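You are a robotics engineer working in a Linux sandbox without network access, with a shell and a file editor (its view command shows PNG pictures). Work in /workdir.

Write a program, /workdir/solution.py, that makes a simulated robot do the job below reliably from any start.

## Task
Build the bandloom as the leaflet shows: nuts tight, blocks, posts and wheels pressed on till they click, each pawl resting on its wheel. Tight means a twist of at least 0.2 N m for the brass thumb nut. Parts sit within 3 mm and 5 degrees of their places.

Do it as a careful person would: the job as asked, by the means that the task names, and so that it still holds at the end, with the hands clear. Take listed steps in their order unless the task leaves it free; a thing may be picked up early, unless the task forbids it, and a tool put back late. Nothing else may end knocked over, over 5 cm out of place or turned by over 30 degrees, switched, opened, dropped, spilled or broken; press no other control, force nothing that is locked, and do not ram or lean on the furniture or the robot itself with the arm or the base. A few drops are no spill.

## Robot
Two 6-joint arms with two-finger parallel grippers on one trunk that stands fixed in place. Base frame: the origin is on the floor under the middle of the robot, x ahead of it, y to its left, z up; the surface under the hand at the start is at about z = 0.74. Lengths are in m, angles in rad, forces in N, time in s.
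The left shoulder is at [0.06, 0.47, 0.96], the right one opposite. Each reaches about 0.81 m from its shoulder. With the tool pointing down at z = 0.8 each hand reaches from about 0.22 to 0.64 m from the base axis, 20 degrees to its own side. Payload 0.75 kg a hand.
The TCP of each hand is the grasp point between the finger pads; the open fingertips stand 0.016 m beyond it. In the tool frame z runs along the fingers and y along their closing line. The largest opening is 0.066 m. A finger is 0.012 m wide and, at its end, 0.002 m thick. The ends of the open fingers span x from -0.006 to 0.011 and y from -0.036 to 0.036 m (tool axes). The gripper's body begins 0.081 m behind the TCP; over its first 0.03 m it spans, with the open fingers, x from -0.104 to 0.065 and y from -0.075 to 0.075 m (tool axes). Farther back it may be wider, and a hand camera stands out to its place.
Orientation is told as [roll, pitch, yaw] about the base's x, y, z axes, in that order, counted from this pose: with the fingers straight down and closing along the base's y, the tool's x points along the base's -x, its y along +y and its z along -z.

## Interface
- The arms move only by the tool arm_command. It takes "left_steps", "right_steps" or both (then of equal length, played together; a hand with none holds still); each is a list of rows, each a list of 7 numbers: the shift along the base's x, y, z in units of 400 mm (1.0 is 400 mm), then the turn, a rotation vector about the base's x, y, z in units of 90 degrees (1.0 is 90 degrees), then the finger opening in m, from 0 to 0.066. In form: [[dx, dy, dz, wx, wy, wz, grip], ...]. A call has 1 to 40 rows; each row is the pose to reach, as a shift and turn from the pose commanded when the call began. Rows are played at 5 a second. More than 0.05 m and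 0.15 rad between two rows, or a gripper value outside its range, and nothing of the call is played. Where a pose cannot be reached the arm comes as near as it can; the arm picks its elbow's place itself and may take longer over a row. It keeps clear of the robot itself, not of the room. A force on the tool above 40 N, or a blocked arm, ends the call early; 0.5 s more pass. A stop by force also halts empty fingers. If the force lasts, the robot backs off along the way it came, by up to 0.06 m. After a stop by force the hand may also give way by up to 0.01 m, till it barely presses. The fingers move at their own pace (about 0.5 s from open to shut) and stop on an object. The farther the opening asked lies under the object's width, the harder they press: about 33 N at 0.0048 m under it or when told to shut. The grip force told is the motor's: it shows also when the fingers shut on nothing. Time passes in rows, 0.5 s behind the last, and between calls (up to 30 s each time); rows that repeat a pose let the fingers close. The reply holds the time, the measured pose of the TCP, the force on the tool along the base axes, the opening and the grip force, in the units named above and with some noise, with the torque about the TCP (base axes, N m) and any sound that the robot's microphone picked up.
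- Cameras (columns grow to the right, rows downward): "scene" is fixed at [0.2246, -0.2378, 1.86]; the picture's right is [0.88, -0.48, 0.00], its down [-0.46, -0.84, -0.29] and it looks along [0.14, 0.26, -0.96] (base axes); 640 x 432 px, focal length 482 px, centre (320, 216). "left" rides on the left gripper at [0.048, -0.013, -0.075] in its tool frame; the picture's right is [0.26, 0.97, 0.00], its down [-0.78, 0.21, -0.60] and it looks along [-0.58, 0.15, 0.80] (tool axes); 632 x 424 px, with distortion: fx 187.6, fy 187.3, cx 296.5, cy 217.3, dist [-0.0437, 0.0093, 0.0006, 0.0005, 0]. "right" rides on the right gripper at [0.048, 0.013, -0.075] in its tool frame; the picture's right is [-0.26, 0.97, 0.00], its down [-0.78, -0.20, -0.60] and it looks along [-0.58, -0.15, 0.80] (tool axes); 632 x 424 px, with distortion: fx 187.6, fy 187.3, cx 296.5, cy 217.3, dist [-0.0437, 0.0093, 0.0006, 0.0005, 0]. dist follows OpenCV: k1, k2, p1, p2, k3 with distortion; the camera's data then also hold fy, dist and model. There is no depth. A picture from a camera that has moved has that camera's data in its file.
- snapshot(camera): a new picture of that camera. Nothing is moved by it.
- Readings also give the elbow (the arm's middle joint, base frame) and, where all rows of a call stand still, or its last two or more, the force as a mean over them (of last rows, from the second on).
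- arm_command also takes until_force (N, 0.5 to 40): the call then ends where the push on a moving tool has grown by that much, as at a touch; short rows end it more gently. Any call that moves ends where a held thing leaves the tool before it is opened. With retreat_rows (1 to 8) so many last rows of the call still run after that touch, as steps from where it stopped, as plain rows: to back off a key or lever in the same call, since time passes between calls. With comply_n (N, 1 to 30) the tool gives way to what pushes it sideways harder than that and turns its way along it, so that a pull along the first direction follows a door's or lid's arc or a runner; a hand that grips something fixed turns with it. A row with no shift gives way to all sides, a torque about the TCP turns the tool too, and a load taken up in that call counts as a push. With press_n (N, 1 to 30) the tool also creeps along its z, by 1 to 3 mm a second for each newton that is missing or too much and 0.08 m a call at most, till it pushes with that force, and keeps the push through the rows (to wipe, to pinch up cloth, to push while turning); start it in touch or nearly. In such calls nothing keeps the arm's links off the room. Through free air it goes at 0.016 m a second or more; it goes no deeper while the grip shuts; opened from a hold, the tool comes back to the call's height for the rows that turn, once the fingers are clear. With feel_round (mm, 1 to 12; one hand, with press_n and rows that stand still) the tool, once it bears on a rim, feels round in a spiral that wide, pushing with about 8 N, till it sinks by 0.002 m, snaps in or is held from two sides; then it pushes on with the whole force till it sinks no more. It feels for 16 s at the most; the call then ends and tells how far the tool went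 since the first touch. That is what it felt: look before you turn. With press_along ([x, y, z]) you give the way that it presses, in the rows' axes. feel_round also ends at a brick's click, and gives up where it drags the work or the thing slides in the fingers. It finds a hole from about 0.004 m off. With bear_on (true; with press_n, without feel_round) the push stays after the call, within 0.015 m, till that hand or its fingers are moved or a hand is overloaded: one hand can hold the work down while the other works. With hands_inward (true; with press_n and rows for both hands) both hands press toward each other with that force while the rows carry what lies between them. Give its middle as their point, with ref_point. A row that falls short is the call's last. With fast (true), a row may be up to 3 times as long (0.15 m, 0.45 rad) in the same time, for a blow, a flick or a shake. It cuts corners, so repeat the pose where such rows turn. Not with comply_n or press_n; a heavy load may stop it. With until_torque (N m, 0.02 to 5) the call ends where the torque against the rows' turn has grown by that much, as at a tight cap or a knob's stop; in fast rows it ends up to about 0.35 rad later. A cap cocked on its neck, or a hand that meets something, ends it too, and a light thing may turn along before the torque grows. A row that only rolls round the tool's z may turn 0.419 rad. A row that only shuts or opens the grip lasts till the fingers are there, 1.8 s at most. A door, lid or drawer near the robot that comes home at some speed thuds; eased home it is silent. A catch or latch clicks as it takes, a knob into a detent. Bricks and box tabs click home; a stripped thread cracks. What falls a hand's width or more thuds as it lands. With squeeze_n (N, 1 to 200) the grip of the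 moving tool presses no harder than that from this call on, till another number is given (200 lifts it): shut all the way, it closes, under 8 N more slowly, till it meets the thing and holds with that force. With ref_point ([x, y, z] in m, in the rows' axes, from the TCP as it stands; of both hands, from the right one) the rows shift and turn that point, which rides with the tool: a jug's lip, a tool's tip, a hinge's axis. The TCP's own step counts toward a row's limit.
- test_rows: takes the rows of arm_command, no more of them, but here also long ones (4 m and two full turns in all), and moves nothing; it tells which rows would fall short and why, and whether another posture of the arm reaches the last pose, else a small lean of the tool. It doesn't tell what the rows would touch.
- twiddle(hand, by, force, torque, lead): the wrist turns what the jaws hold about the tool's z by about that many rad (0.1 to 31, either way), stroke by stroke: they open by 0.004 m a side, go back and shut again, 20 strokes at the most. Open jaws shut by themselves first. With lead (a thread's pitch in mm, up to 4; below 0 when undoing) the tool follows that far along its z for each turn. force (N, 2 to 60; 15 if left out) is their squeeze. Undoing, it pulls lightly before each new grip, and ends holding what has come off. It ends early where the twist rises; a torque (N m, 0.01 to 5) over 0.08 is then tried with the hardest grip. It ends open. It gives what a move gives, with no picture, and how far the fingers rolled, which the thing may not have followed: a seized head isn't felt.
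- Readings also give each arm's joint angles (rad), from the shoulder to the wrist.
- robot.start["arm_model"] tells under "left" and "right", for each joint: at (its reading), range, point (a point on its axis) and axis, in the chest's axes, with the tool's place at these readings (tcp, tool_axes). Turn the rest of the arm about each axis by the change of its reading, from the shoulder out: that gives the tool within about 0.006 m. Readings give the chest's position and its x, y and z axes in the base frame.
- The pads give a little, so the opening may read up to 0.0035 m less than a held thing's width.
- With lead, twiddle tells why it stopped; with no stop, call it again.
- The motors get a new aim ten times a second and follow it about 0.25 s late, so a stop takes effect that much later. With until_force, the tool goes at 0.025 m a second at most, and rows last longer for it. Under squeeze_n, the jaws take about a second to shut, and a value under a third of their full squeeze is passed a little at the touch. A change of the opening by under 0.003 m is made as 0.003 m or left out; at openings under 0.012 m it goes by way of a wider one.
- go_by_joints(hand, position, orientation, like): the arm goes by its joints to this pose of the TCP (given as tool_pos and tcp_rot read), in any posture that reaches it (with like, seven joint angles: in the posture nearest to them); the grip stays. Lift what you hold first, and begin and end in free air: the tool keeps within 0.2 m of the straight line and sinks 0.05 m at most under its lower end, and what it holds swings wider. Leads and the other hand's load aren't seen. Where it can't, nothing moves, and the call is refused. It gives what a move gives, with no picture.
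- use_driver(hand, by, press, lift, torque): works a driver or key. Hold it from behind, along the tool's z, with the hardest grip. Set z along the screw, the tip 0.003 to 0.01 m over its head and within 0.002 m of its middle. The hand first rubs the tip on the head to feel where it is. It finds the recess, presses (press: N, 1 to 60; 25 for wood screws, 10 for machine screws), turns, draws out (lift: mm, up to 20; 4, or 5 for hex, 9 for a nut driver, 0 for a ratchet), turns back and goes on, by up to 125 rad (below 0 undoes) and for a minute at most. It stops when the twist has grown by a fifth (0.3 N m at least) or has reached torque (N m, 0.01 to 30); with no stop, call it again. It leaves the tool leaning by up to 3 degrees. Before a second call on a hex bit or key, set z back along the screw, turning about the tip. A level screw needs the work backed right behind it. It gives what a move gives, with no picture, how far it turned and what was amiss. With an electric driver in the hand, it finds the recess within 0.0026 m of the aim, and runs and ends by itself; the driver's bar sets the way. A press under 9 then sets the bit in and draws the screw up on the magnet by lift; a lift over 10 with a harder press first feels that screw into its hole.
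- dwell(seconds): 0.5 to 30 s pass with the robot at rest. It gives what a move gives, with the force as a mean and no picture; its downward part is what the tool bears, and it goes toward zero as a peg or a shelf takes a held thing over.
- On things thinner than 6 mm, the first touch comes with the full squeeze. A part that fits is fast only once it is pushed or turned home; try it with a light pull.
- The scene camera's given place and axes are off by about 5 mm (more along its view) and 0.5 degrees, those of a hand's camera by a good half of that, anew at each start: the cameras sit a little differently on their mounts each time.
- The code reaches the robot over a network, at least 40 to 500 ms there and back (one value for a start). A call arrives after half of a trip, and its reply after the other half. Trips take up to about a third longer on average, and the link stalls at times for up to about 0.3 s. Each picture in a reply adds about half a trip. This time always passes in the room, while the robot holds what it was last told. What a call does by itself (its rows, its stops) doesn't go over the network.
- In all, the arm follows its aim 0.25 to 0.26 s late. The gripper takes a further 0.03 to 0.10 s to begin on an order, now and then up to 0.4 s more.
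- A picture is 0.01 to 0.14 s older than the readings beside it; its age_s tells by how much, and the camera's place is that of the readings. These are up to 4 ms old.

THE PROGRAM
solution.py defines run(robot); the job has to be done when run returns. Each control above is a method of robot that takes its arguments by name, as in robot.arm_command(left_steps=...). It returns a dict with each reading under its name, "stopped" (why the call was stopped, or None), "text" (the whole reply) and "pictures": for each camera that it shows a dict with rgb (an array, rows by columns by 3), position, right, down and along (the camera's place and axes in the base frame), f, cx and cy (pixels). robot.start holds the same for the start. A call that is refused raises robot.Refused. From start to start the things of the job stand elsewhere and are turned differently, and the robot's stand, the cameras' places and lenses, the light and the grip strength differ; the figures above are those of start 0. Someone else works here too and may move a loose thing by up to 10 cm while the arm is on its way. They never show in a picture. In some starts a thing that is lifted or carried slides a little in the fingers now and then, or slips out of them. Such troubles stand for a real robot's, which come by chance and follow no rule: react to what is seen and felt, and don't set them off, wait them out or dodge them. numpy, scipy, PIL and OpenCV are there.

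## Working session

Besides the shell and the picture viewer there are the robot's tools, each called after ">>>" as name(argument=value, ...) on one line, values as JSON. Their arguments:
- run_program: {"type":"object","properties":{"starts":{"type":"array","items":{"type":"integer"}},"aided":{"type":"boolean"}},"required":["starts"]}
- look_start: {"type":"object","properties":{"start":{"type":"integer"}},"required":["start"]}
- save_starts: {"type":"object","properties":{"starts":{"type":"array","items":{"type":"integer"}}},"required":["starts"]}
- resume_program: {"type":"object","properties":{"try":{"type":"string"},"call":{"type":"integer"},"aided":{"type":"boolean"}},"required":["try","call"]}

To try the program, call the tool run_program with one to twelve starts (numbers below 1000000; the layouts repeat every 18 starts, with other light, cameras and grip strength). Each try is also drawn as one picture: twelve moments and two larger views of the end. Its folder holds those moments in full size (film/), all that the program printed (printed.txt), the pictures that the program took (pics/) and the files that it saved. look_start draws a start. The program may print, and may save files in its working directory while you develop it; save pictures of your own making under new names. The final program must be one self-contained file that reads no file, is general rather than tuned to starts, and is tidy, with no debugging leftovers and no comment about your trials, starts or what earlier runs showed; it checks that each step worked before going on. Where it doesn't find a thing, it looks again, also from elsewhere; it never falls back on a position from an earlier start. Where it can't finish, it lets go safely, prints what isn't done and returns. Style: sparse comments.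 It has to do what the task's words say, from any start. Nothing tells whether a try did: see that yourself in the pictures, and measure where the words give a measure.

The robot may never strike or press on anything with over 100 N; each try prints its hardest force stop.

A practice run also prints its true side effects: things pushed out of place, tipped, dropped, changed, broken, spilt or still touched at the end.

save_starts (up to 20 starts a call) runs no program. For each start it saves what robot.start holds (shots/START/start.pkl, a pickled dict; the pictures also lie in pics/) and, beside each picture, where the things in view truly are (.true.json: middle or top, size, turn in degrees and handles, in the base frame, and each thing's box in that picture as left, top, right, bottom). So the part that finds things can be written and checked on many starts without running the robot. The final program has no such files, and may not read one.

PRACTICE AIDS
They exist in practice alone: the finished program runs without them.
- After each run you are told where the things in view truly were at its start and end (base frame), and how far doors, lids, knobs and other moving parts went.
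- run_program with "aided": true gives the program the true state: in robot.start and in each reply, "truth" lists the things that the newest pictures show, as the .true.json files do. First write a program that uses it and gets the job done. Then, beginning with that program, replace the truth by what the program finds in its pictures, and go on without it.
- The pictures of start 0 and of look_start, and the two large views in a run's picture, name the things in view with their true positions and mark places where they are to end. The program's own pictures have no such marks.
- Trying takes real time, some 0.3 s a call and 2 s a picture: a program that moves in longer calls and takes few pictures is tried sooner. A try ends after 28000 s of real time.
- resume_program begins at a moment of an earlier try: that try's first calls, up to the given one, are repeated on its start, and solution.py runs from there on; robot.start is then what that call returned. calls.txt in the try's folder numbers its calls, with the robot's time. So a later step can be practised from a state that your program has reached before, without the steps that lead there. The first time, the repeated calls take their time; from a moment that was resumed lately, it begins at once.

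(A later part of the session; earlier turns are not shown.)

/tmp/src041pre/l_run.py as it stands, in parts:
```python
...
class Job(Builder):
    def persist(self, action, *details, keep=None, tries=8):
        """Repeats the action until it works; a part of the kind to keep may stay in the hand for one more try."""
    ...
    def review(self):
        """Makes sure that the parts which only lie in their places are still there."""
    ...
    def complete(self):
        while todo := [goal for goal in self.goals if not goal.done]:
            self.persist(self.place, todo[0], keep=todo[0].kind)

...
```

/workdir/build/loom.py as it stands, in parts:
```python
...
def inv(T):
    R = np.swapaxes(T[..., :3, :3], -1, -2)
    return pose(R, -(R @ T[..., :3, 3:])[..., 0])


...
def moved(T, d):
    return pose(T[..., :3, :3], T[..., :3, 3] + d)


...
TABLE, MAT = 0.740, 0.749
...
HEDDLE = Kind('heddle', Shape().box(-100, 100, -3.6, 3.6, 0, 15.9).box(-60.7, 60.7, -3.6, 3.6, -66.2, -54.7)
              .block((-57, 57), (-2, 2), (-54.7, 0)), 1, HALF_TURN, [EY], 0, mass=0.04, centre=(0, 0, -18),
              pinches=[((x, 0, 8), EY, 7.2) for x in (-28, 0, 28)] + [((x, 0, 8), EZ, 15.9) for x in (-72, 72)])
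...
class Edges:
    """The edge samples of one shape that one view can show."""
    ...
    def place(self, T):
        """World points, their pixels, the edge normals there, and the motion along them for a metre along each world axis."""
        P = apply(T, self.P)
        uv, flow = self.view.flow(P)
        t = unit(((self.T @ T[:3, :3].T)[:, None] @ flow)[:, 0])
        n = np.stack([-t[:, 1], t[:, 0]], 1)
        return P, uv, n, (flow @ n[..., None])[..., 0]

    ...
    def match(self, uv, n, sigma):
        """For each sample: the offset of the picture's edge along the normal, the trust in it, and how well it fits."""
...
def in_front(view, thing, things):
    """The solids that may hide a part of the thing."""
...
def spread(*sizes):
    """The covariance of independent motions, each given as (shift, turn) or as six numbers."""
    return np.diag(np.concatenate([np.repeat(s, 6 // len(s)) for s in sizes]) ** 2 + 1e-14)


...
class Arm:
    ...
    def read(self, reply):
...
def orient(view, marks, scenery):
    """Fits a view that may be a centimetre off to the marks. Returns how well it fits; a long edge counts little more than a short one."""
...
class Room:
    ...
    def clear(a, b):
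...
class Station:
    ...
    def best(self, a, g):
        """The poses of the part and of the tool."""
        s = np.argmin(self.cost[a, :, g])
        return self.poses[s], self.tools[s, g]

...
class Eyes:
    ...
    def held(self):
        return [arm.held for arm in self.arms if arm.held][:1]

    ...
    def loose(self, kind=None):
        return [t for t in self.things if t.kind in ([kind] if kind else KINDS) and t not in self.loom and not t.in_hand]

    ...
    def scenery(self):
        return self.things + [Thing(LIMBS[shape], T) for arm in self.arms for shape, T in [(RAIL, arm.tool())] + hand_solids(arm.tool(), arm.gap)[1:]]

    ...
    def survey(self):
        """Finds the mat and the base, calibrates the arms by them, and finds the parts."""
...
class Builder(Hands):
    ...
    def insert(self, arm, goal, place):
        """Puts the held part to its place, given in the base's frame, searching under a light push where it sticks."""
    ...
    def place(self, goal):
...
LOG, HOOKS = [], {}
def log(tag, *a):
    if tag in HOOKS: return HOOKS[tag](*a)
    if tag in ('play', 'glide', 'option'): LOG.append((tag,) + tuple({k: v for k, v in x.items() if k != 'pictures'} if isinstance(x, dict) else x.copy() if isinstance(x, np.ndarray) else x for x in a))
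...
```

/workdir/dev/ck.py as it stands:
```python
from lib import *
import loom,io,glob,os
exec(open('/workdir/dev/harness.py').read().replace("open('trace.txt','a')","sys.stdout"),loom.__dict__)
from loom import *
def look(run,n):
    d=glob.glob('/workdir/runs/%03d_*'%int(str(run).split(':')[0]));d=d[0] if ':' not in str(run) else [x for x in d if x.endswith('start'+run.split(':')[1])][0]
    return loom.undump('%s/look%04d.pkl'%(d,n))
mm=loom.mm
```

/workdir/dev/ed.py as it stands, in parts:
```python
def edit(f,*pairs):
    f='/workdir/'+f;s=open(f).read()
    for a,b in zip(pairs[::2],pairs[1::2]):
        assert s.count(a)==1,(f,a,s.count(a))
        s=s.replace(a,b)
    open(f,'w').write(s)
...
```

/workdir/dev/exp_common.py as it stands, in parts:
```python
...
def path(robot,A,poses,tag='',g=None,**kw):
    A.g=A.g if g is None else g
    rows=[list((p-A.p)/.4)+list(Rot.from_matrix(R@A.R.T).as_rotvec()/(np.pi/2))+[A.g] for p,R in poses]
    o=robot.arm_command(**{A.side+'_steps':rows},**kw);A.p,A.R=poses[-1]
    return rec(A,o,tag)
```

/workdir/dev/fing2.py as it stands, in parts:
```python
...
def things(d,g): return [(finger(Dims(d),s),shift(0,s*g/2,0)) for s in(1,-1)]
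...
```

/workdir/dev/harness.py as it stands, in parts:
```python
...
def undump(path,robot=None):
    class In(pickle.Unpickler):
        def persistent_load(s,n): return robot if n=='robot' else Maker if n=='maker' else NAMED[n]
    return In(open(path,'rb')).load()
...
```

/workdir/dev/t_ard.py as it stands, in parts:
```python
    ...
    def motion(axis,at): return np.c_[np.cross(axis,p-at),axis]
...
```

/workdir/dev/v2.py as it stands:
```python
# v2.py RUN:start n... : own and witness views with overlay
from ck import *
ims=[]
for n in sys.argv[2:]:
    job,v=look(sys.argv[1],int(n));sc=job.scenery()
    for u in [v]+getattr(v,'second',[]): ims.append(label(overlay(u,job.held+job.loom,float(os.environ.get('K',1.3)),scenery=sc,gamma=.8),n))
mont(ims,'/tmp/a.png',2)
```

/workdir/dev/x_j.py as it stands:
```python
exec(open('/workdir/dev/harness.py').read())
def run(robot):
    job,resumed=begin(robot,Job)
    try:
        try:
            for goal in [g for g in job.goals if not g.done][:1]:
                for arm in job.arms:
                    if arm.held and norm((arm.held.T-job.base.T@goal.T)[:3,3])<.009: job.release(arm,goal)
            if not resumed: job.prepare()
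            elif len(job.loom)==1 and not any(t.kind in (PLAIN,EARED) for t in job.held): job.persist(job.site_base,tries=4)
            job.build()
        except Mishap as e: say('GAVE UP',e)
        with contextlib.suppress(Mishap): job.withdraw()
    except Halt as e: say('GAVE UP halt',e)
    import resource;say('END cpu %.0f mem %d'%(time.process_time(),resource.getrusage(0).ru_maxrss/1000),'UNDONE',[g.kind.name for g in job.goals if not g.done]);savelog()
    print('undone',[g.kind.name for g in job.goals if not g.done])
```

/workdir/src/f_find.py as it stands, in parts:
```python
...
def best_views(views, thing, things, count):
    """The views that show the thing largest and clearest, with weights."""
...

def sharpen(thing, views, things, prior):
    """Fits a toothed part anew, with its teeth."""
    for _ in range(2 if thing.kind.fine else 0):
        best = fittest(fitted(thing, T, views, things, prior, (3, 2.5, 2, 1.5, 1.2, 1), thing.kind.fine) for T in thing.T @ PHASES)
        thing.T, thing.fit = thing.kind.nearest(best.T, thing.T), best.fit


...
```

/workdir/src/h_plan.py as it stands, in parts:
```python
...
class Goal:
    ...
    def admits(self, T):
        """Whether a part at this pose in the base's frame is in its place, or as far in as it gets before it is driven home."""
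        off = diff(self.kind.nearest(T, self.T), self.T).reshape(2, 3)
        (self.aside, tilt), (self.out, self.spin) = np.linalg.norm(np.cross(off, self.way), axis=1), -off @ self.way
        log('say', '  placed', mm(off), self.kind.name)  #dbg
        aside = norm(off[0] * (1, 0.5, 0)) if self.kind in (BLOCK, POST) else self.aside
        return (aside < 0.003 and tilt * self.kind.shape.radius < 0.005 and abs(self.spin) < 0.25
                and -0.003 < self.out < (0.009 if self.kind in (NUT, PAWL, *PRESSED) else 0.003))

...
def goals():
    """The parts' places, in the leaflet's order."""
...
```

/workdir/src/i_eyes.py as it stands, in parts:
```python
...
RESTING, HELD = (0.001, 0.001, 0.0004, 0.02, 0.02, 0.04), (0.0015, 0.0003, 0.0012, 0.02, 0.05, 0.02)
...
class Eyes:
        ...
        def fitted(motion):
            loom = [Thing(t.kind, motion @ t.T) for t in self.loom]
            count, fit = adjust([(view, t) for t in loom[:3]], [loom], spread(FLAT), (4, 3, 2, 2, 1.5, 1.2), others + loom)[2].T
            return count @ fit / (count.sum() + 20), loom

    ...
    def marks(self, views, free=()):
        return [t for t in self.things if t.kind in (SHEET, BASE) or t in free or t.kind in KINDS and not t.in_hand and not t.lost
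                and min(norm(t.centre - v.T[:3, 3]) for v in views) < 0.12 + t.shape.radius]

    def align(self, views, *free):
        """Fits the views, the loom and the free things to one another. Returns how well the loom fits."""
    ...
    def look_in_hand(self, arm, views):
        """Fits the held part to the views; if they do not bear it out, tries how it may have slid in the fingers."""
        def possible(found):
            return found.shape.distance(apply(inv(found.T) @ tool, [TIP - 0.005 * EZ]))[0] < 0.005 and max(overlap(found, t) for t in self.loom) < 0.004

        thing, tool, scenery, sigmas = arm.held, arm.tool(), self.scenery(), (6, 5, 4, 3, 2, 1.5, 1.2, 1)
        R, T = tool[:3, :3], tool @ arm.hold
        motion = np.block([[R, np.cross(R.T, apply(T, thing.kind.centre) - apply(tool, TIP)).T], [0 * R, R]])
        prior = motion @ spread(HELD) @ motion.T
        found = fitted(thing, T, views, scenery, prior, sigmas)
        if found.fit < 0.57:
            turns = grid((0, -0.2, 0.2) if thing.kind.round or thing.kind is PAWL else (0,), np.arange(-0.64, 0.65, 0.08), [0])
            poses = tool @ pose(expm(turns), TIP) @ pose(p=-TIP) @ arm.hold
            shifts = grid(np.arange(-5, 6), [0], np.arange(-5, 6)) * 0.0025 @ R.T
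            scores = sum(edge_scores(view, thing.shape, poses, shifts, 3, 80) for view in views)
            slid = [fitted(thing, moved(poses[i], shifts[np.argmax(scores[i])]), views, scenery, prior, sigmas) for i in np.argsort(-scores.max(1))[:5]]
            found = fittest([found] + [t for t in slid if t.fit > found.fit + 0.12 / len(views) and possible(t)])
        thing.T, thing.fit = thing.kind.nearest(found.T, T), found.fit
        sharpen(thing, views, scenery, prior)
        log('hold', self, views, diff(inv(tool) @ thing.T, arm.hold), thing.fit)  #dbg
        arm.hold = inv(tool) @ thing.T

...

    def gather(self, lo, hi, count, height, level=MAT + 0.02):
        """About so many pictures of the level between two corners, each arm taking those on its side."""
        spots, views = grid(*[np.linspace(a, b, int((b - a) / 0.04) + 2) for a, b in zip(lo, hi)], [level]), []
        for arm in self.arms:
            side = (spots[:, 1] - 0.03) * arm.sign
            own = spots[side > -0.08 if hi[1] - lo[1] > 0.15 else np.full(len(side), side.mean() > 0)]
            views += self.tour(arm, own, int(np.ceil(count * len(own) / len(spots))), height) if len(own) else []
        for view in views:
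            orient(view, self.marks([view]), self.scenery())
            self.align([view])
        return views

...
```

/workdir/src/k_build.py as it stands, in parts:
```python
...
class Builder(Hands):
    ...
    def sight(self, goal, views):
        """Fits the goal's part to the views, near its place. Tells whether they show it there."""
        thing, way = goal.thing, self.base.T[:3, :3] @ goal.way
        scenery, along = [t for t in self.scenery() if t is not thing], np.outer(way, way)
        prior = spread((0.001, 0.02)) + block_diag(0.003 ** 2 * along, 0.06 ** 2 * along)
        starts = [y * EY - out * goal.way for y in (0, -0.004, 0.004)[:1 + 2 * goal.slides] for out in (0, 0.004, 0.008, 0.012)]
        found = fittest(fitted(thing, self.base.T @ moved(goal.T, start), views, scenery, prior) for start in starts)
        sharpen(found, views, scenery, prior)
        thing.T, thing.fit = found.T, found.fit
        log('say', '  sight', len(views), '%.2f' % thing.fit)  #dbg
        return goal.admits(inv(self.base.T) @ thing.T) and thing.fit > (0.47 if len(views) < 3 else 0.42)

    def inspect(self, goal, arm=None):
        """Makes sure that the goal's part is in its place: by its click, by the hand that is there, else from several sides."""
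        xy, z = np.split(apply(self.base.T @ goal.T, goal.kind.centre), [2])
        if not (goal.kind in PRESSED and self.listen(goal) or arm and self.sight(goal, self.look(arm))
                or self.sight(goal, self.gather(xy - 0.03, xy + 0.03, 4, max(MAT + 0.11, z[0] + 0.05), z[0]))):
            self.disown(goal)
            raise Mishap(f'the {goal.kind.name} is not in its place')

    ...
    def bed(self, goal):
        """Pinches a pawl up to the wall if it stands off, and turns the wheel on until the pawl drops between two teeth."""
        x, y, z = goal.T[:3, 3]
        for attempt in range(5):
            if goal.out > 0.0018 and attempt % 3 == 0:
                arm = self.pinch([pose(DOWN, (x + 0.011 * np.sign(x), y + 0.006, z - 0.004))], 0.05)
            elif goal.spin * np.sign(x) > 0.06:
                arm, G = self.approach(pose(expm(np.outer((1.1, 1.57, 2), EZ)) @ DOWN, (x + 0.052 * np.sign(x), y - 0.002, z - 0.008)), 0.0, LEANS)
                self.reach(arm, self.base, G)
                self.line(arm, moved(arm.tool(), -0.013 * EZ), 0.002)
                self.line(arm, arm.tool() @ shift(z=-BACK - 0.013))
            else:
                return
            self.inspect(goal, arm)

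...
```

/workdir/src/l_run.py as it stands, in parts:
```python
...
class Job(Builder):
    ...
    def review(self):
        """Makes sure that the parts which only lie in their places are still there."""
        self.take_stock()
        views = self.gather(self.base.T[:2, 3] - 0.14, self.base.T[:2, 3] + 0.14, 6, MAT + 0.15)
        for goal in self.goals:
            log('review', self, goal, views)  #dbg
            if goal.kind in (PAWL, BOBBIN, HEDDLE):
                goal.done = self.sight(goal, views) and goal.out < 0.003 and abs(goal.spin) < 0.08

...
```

View /tmp/a.png

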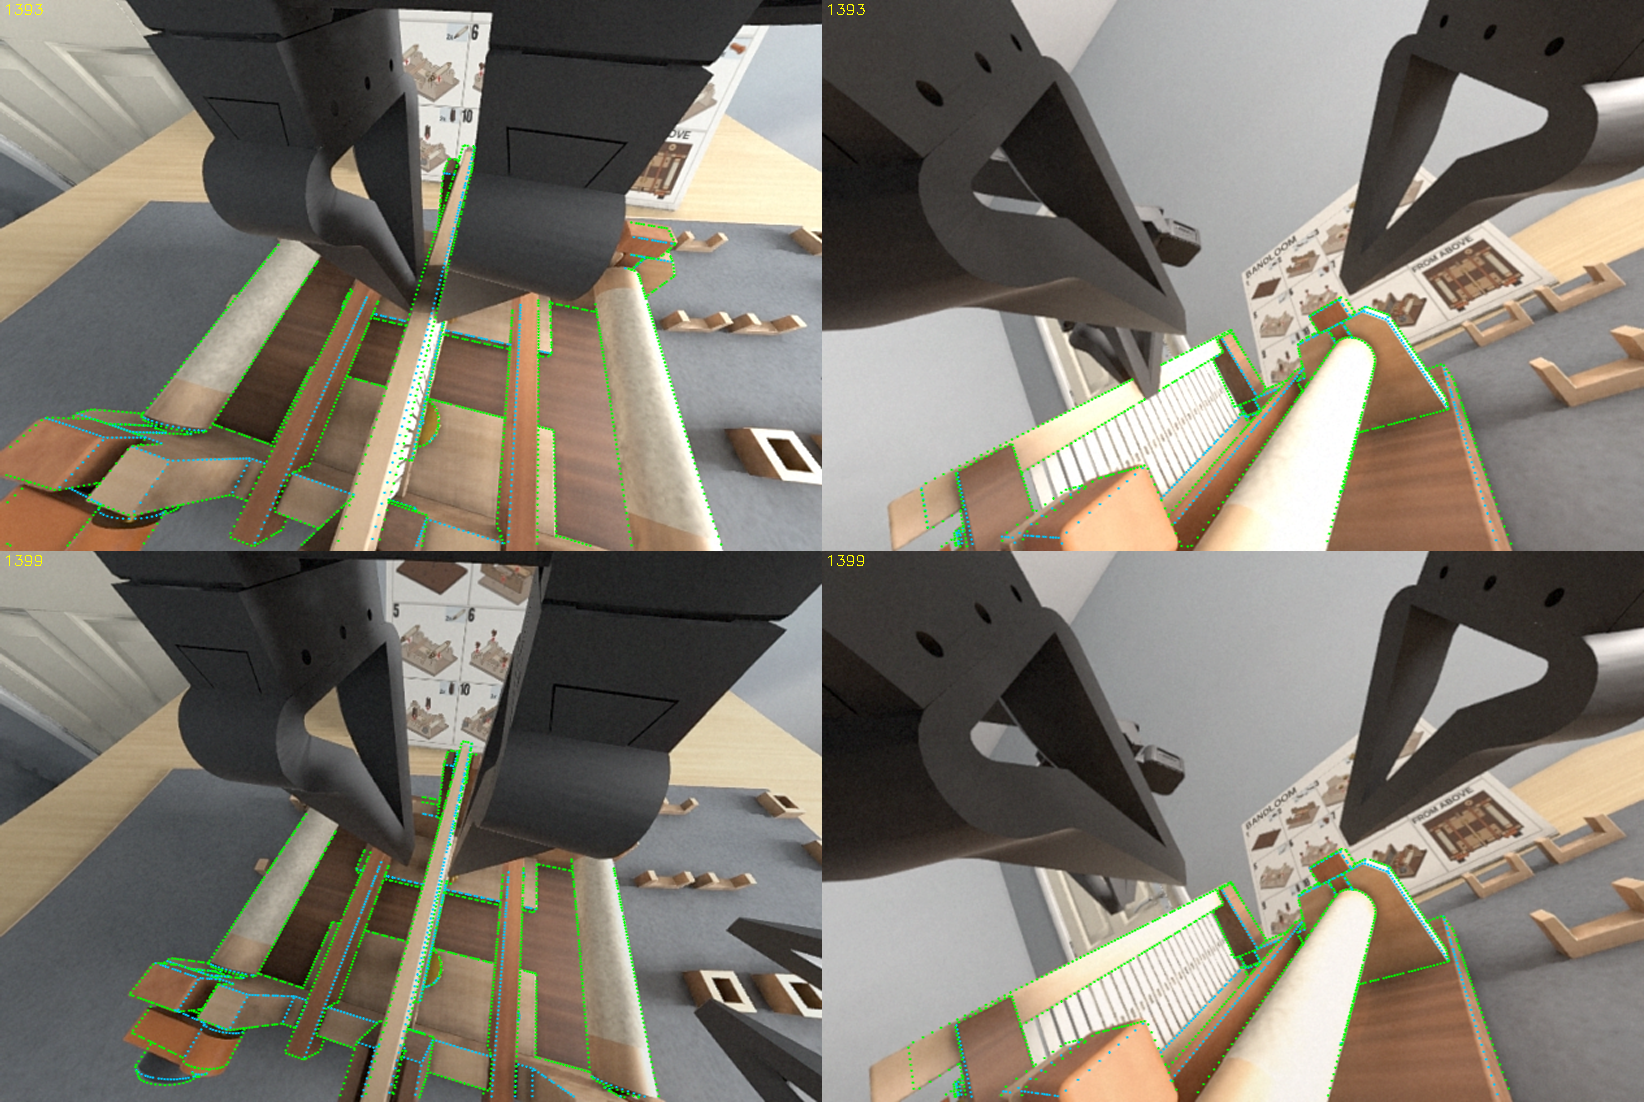

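```bash
cd /workdir; cat > /tmp/e.py <<'E'
import sys; sys.path.insert(0,'dev')
from ed import *
edit('src/f_find.py', """def sharpen(thing, views, things, prior):
""", '''def lengthwise(thing, views, things):
    """A long thing's pose, shifted along it to where its ends and notches fit best."""
    def score(T):
        total = 0.0
        for v, screen in zip(views, screens):
            e = Edges(v, thing.shape, T, screen, not thing.in_hand)
            if len(e) > 2:
                _, uv, n, G = e.place(T)
                total += (e.match(uv, n, 1.3)[2] - 0.35) @ (np.minimum(0.002 * abs(G @ T[:3, k]), 1) * (1 + e.outline) / 2)
        return total

    k, steps = np.argmax(thing.shape.hi - thing.shape.lo), np.arange(-9, 10) * 0.0015
    poses, screens = moved(thing.T, np.outer(steps, thing.T[:3, k])), [in_front(v, thing, things) for v in views]
    scores = np.array([score(T) for T in poses]) - (0.8 + 100 * abs(steps)) * (steps != 0)
    log('say', '  lengthwise', mm(steps[np.argmax(scores)]), '%.1f %.1f' % (scores[9], scores.max()))  #dbg
    return poses[np.argmax(scores)]


def sharpen(thing, views, things, prior):
''')
E
python /tmp/e.py; python build.py dev/x_j.py; cd dev; cat > t_lw.py <<'E'
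from ck import *
import re
for d in sys.argv[1:]:
    txt=open('/workdir/runs/%s/trace.txt'%d).read();last=None
    for n in re.findall(r'\[(\d+)\]   hold',txt):
        job,v=loom.undump('/workdir/runs/%s/look%04d.pkl'%(d,int(n)))
        t=job.held[0]
        if t.shape.radius<.06: continue
        out=[];loom.HOOKS['say']=lambda *a:out.extend(a[1:])
        views=[v]+getattr(v,'second',[]);t0=time.process_time();lengthwise(t,views,job.scenery())
        if t.kind is not last: print('\n',d,t.kind.name,end=': ');last=t.kind
        print('%s%s %s (%s)'%(n,'*'*(len(views)-1),*out),end=' | ')
    print('%.2f'%(time.process_time()-t0))
E
(python t_lw.py 044_start39 044_start36 > /tmp/o1 2>&1 &  python t_lw.py 044_start37 044_start38 > /tmp/o2; wait); cat /tmp/o1 /tmp/o2
```

```text
 044_start39 plain side: 122 0.0 (36.5 36.5) | 124 0.0 (38.7 38.7) | 129* 0.0 (101.6 101.6) | 139* 0.0 (107.2 107.2) | 142* 0.0 (101.7 101.7) | 
 044_start39 eared side: 160 0.0 (47.1 47.1) | 162 0.0 (54.5 54.5) | 167* 0.0 (107.6 107.6) | 176* 0.0 (98.3 98.3) | 
 044_start39 brace: 543 0.0 (12.7 12.7) | 545 0.0 (15.8 15.8) | 556 0.0 (6.7 6.7) | 558 0.0 (7.2 7.2) | 563* 0.0 (23.9 23.9) | 570* 0.0 (18.4 18.4) | 588 0.0 (11.8 11.8) | 590 0.0 (15.9 15.9) | 602 0.0 (6.7 6.7) | 604 0.0 (9.0 9.0) | 609* 0.0 (14.5 14.5) | 615* 0.0 (11.1 11.1) | 
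 044_start39 beam: 632 0.0 (29.9 29.9) | 634 0.0 (27.9 27.9) | 646 0.0 (12.2 12.2) | 648 0.0 (11.4 11.4) | 653* 0.0 (20.8 20.8) | 662* 0.0 (26.9 26.9) | 679 0.0 (15.9 15.9) | 681 0.0 (19.5 19.5) | 686* 0.0 (36.3 36.3) | 697* 0.0 (16.1 16.1) | 
 044_start39 heddle: 1377 0.0 (2.9 2.9) | 1379 0.0 (3.1 3.1) | 1384* -4.5 (-2.0 1.8) | 1393* -6.0 (1.6 2.7) | 1476 0.0 (2.2 2.2) | 1478 0.0 (1.3 1.3) | 1488 -13.5 (-8.0 -2.2) | 1490 0.0 (-0.9 -0.9) | 1503 0.0 (7.9 7.9) | 1505 0.0 (4.3 4.3) | 1541 0.0 (2.6 2.6) | 1544 0.0 (4.6 4.6) | 1553 0.0 (4.0 4.0) | 1555 0.0 (3.6 3.6) | 1566 0.0 (2.1 2.1) | 1568 0.0 (1.9 1.9) | 1573* 0.0 (13.0 13.0) | 1581* 0.0 (10.2 10.2) | 0.17

 044_start36 plain side: 208 0.0 (35.0 35.0) | 210 0.0 (45.6 45.6) | 215* 0.0 (111.6 111.6) | 223* 0.0 (128.7 128.7) | 228* 0.0 (129.8 129.8) | 231* 0.0 (128.9 128.9) | 
 044_start36 eared side: 248 0.0 (48.1 48.1) | 250 0.0 (45.9 45.9) | 255* 0.0 (117.4 117.4) | 265* 0.0 (88.9 88.9) | 268* 0.0 (81.2 81.2) | 
 044_start36 brace: 677 0.0 (7.0 7.0) | 680 0.0 (5.0 5.0) | 692 0.0 (6.0 6.0) | 694 0.0 (7.1 7.1) | 699* 0.0 (23.3 23.3) | 708* 0.0 (19.0 19.0) | 0.12

 044_start37 plain side: 263 0.0 (35.7 35.7) | 265 0.0 (34.5 34.5) | 270* 0.0 (83.3 83.3) | 278* 0.0 (94.3 94.3) | 282* 0.0 (102.0 102.0) | 285* 0.0 (101.7 101.7) | 
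 044_start37 eared side: 315 0.0 (48.0 48.0) | 317 0.0 (47.0 47.0) | 322* 0.0 (119.5 119.5) | 331* 0.0 (128.2 128.2) | 335* 0.0 (124.6 124.6) | 339* 0.0 (117.1 117.1) | 
 044_start37 brace: 695 0.0 (13.1 13.1) | 697 0.0 (14.4 14.4) | 707 0.0 (4.7 4.7) | 709 0.0 (7.4 7.4) | 714* 0.0 (20.1 20.1) | 720* 0.0 (15.7 15.7) | 738 0.0 (14.3 14.3) | 740 0.0 (14.6 14.6) | 751 0.0 (4.2 4.2) | 754 0.0 (5.9 5.9) | 759* 0.0 (9.7 9.7) | 769* 0.0 (7.9 7.9) | 772* 0.0 (7.8 7.8) | 
 044_start37 beam: 791 0.0 (30.5 30.5) | 793 0.0 (26.5 26.5) | 802 0.0 (7.6 7.6) | 804 0.0 (11.0 11.0) | 809* 0.0 (22.6 22.6) | 817* 0.0 (24.0 24.0) | 844 0.0 (19.2 19.2) | 846 0.0 (19.1 19.1) | 851* 0.0 (37.7 37.7) | 860* 0.0 (34.9 34.9) | 864* 0.0 (24.1 24.1) | 
 044_start37 heddle: 1496 0.0 (2.2 2.2) | 1498 0.0 (0.8 0.8) | 1503* 0.0 (7.9 7.9) | 1509* 0.0 (8.4 8.4) | 0.15

 044_start38 plain side: 184 0.0 (38.4 38.4) | 186 0.0 (42.0 42.0) | 191* 0.0 (88.1 88.1) | 200* 0.0 (77.2 77.2) | 202* 0.0 (85.8 85.8) | 
 044_start38 eared side: 222 0.0 (50.6 50.6) | 224 0.0 (55.9 55.9) | 229* 0.0 (99.9 99.9) | 237* 0.0 (87.4 87.4) | 241* 0.0 (77.8 77.8) | 244* 0.0 (62.9 62.9) | 
 044_start38 brace: 683 0.0 (10.2 10.2) | 685 0.0 (14.8 14.8) | 697 0.0 (5.1 5.1) | 699 0.0 (4.8 4.8) | 704* 0.0 (22.2 22.2) | 712* 0.0 (15.5 15.5) | 0.10
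```

```bash
cd /workdir/dev; cat > /tmp/t.py <<'E'
import sys; sys.path.insert(0,'/workdir/dev')
from ck import *
loom.HOOKS['say']=lambda *a:print('   ',*a)
for d in sorted(glob.glob('/workdir/runs/04[04]_*')):
    if not os.path.exists(d+'/survey.pkl'): continue
    job,views=loom.undump(d+'/survey.pkl');mat=job.things[0]
    for t in job.loose(HEDDLE):
        print(d[-11:],mm((inv(mat.T)@t.T)[:3,3]),'%.2f %.2f'%(t.fit,t.merit),end='');lengthwise(t,best_views(views+[job.scene],t,job.things,6)[0],job.things)
job,v=look('44:39',1370);t=job.loose(HEDDLE)[0];print(mm((inv(job.things[0].T)@t.T)[:3,3]));lengthwise(t,[v],job.scenery())
job,v=look('44:39',1372);t=job.loose(HEDDLE)[0];print(mm((inv(job.things[0].T)@t.T)[:3,3]));lengthwise(t,[v],job.scenery())
E
python /tmp/t.py; K=1 python v2.py 44:39 1377 1379;  grep -n "HOLDERS" -B12 -A32 ../src/f_find.py | sed -n 1,70p
```

```text
040_start19 59.3 208.3 69.4 0.71 0.31      lengthwise 0.0 30.0 30.0
040_start20 59.7 207.3 69.1 0.64 0.36      lengthwise 0.0 20.1 20.1
040_start22 59.9 206.5 69.4 0.73 0.43      lengthwise 0.0 30.0 30.0
040_start23 131.1 769.5 1.8 0.37 -0.09      lengthwise 0.0 -1.0 -1.0
040_start24 60.1 207.3 69.4 0.68 0.34      lengthwise 0.0 21.7 21.7
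040_start26 60.5 207.2 69.8 0.63 0.25      lengthwise 0.0 15.5 15.5
040_start27 60.1 207.8 69.3 0.67 0.38      lengthwise 0.0 17.9 17.9
040_start29 60.0 207.6 69.6 0.67 0.22      lengthwise 0.0 19.7 19.7
040_start30 60.2 207.7 69.1 0.71 0.31      lengthwise 0.0 31.1 31.1
040_start33 60.3 208.0 69.2 0.69 0.36      lengthwise 0.0 30.6 30.6
040_start34 -57.3 -115.3 9.0 0.28 -0.15      lengthwise 9.0 -13.0 -11.7
040_start35 59.8 208.2 69.6 0.71 0.38      lengthwise 0.0 27.0 27.0
044_start36 60.3 207.0 69.2 0.69 0.34      lengthwise 0.0 25.5 25.5
044_start37 60.0 208.1 69.4 0.69 0.35      lengthwise 0.0 25.2 25.2
044_start38 60.2 207.6 69.0 0.72 0.45      lengthwise 0.0 18.6 18.6
044_start39 60.1 208.1 69.1 0.71 0.29      lengthwise 0.0 27.8 27.8
60.3 208.7 69.2
      lengthwise 0.0 0.0 0.0
59.8 209.3 69.4
      lengthwise 0.0 2.1 2.1
328-        log('option', thing.kind.name, thing.T, thing.fit, relief.support(thing), thing.merit)  #dbg
329-        return thing
330-
331-    def accept(least):
332-        while options and max(t.merit for t in options) > least:
333-            thing = max(options, key=lambda t: t.merit)
334-            options.remove(thing)
335-            if lacking(thing.kind) > 0 and judge(thing).merit > least:
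336-                things.append(thing)
337-                relief.erase(thing)
338-
339-    relief, tried = Relief(views, things, lo, hi), set()
340:    holders = [(kind, (things[0].T @ T).reshape(-1, 4, 4)) for kind in kinds for T in HOLDERS.get(kind, ()) if lacking(kind) > 0]
341-    options = [seek(kind, T, box_of(0.003 * (1 + 4 * (kind.shape.radius > 0.06)), 0.003), views, things, len(T))
342-               for kind, T in holders if ((lo < T[0, :2, 3]) & (hi > T[0, :2, 3])).all()]
343-    options = [judge(t) for t in options if t]
344-    accept(0)
345-    for leaning, extra, tint, least in ((False, 2, 1, 0.1), (True, 2, 1, 0), (True, 5, 1, -0.1), (True, 5, 0.15, -0.3))[:2 + 2 * (doubt > 0)]:
346-        for group in ((HEDDLE, BEAM, BRACE, PLAIN, EARED), (WHEEL, NUT, BOBBIN), (POST, BLOCK, PAWL)):
347-            for kind in (k for k in group if k in kinds and lacking(k) > 0):
348-                for T, _ in relief.places(kind, lacking(kind) + extra * (1 + kind.round), tint):
349-                    key = (kind, leaning) + tuple(T.round(4).ravel())
350-                    thing = key not in tried and seek(kind, *variants(kind, T, things, leaning), views, things, 2 + leaning)
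351-                    tried.add(key)
352-                    if thing and kind in SIDES:
353-                        thing = fittest(refine(Thing(side, thing.T), best_views(views, thing, things, 6)[0], things) for side in SIDES)
354-                    options += [judge(thing)] if thing else []
355-            accept(max(least, -doubt))
```

View /tmp/a.png

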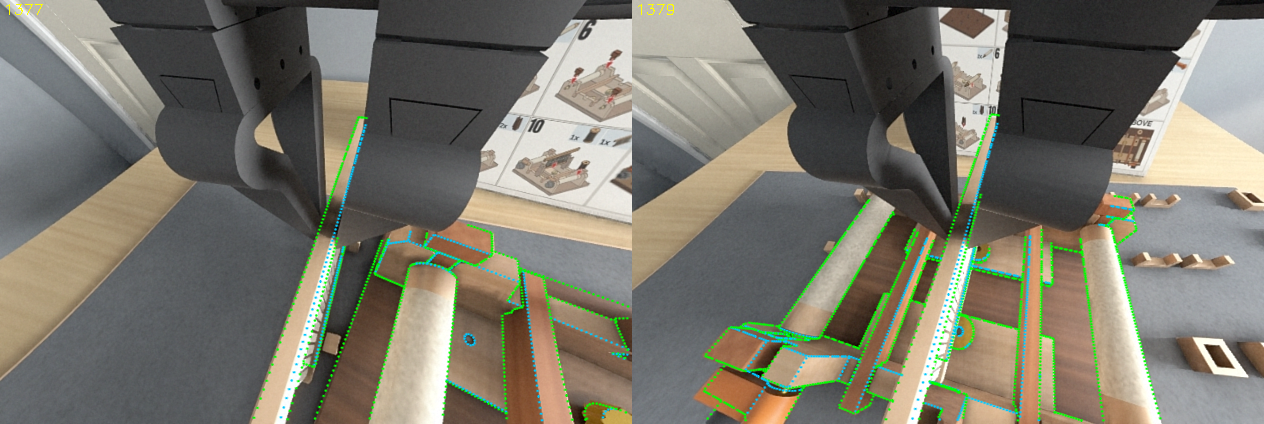

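```bash
cd /workdir; cat > /tmp/e.py <<'E'
import sys; sys.path.insert(0,'dev')
from ed import *
edit('src/i_eyes.py', """        prior = motion @ spread(HELD) @ motion.T
""", """        if thing.kind is HEDDLE:
            # The hand's own camera looks along the heddle and cannot tell where it is held.
            motion[:3] -= 0.8 * np.outer(T[:3, 0], T[:3, 0]) @ motion[:3]
            T = lengthwise(fitted(thing, T, views, scenery, motion @ spread(HELD) @ motion.T), views, [t for t in scenery if t is not thing]) if views[1:] else T
        prior = motion @ spread(HELD) @ motion.T
""", """    def gather(self, lo, hi, count, height, level=MAT + 0.02):
        \"\"\"About so many pictures of the level between two corners, each arm taking those on its side.\"\"\"
""", """    def gather(self, lo, hi, count, height, level=MAT + 0.02, marks=None):
        \"\"\"About so many pictures of the level between two corners, each arm taking those on its side.\"\"\"
""", """            orient(view, self.marks([view]), self.scenery())
            self.align([view])
""", """            orient(view, marks or self.marks([view]), self.things)
""")
edit('src/k_build.py', """        sharpen(found, views, scenery, prior)
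""", """        sharpen(found, views, scenery, prior)
        if goal.kind is HEDDLE:
            found = fitted(thing, lengthwise(found, views, scenery), views, scenery, prior)
""", "max(MAT + 0.11, z[0] + 0.05), z[0]))):", "max(MAT + 0.11, z[0] + 0.05), z[0], self.loom))):",
"if goal.out > 0.0018 and attempt % 3 == 0:", "if goal.out > 0.0013 and attempt % 3 == 0:")
edit('src/h_plan.py', "return (aside < 0.003 and tilt", "return (aside < (0.0023 if self.kind is HEDDLE else 0.003) and tilt")
edit('src/l_run.py', "6, MAT + 0.15)", "6, MAT + 0.15, MAT + 0.06, self.loom)", "goal.out < 0.003 and", "goal.out < 0.002 and",
"""        with contextlib.suppress(Mishap):
            self.persist(self.review, tries=2)
        self.complete()
""", """        for _ in range(3):
            with contextlib.suppress(Mishap):
                self.persist(self.review, tries=2)
            if all(goal.done for goal in self.goals):
                return
            self.complete()
""")
E
python /tmp/e.py; python build.py dev/x_j.py; python dev/undef.py; cd dev; cat > /tmp/t.py <<'E'
import sys; sys.path.insert(0,'/workdir/dev')
from ck import *
loom.HOOKS.clear()
loom.HOOKS['say']=lambda *a:print('   ',*a)
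loom.HOOKS['hold']=lambda j,v,d,f:print('    hold',mm(d),'%.2f'%f)
for r,ns in (('44:39',(1377,1379,1384,1393,1573,1581)),('44:37',(1496,1503,1509))):
  for n in ns:
    job,v=look(r,n);print(n);job.look_in_hand(v.arm,[v]+v.second)
job,v=look('44:39',1399);g=job.goals[-1];print(job.sight(g,[v]+v.second))
job,v=look('44:39',1586);g=job.goals[-1];print(job.sight(g,[v]+v.second))
for d in ('39','37'):
    job,views=loom.undump('/workdir/runs/044_start%s/review.pkl'%d)
    for v in views: orient(v,job.loom,job.things)
    for g in job.goals[-6:]: print(job.sight(g,views))
E
python /tmp/t.py
```

```text
undefined set() unused set() set() lines 2676
1377
    hold -0.2 0.3 0.2 10.4 2.7 -10.5 0.62
1379
    hold 0.2 0.1 -1.2 -9.1 -9.4 -1.6 0.63
1384
      lengthwise -3.0 -0.0 2.8
    hold 3.3 0.4 0.5 -11.3 -3.2 -13.7 0.62
1393
      lengthwise 0.0 0.8 0.8
    hold -1.2 0.1 0.1 -8.1 4.9 -6.4 0.58
1573
      lengthwise 0.0 12.6 12.6
    hold 0.0 0.6 0.9 6.2 -6.4 -11.6 0.61
1581
      lengthwise 0.0 11.4 11.4
    hold 0.4 0.0 -0.3 -8.5 9.9 -4.7 0.65
1496
    hold 0.1 -0.5 0.2 -20.0 -5.1 -2.1 0.57
1503
      lengthwise 0.0 7.4 7.4
    hold -0.0 -0.3 -0.5 6.0 5.2 4.2 0.66
1509
      lengthwise 0.0 7.5 7.5
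    hold 0.8 0.2 -0.0 -15.3 5.0 -4.3 0.66
      lengthwise -6.0 0.9 2.1
      sight 2 0.69
      placed -0.2 -6.6 0.6 7.7 12.1 -7.3 heddle
False
      lengthwise 0.0 8.0 8.0
      sight 2 0.72
      placed 0.0 -0.8 0.6 3.4 5.4 -8.2 heddle
True
      orient 0.69 0.69 105 1.9 -2.2 -0.5 0.8 2.3 4.9
      orient 0.69 0.69 113 1.0 -1.9 -0.2 7.2 -0.8 4.5
      orient 0.68 0.68 127 -0.2 -1.5 -0.6 3.3 -3.5 4.6
      orient 0.71 0.71 114 2.3 -0.6 -1.1 4.4 0.6 1.8
      orient 0.70 0.70 113 2.5 0.2 -0.8 -2.4 3.0 2.7
      orient 0.64 0.64 130 1.1 -0.1 -0.8 1.8 -2.1 1.8
      orient 0.65 0.65 77 0.6 -1.0 -0.9 3.3 -0.7 2.6
      sight 7 0.75
      placed -0.2 -2.3 -1.1 8.1 55.7 7.2 pawl
True
      sight 7 0.78
      placed -0.3 0.7 -0.5 25.4 -41.5 15.6 pawl
True
      sight 7 0.71
      placed -0.2 -0.5 -0.1 -10.1 3.8 -2.9 post
True
      sight 7 0.72
      placed -0.3 -0.3 -0.6 2.1 -2.2 -4.2 post
True
      sight 7 0.75
      placed 1.1 0.4 -0.5 1.2 3.8 0.0 bobbin
True
      lengthwise 0.0 14.7 14.7
      sight 7 0.73
      placed 0.2 -7.2 0.6 3.6 -18.0 -8.1 heddle
False
      orient 0.65 0.65 124 2.0 -1.4 -0.1 5.1 3.9 3.5
      orient 0.67 0.67 108 2.9 -1.1 -0.8 1.2 4.5 7.1
      orient 0.67 0.67 122 -0.2 -1.7 -0.1 1.8 -1.8 1.9
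      orient 0.67 0.67 85 1.9 -0.5 0.1 3.0 3.1 1.6
      orient 0.66 0.66 117 2.1 -1.2 -0.4 0.9 4.8 4.0
      orient 0.71 0.71 113 -0.1 -0.4 -1.3 2.4 0.5 4.3
      orient 0.68 0.68 75 -1.5 -0.7 -0.7 2.8 -5.4 -0.9
      sight 7 0.73
      placed 0.0 -2.0 -1.5 -0.1 73.8 -6.1 pawl
True
      sight 7 0.75
      placed 0.0 0.7 -1.1 -25.7 -59.4 15.9 pawl
True
      sight 7 0.66
      placed -0.2 -0.2 -0.4 -4.2 0.4 3.6 post
True
      sight 7 0.70
      placed 0.1 0.3 -0.2 6.6 -4.1 4.3 post
True
      sight 7 0.75
      placed 0.7 -0.1 -0.2 -0.9 -10.2 0.0 bobbin
True
      lengthwise 0.0 22.2 22.2
      sight 7 0.67
      placed 0.3 1.1 0.8 -1.0 -26.0 -3.8 heddle
True
```

```bash
cd /workdir/dev; timeout 200 python dry.py 4 | tail -5; cd ..; rm -rf /tmp/src045; cp -r src /tmp/src045
```

```text
4 58s 878 7267 217 base [0.445 0.171] -97 str 0.4 site 5 closes 36 oor 0 []
```

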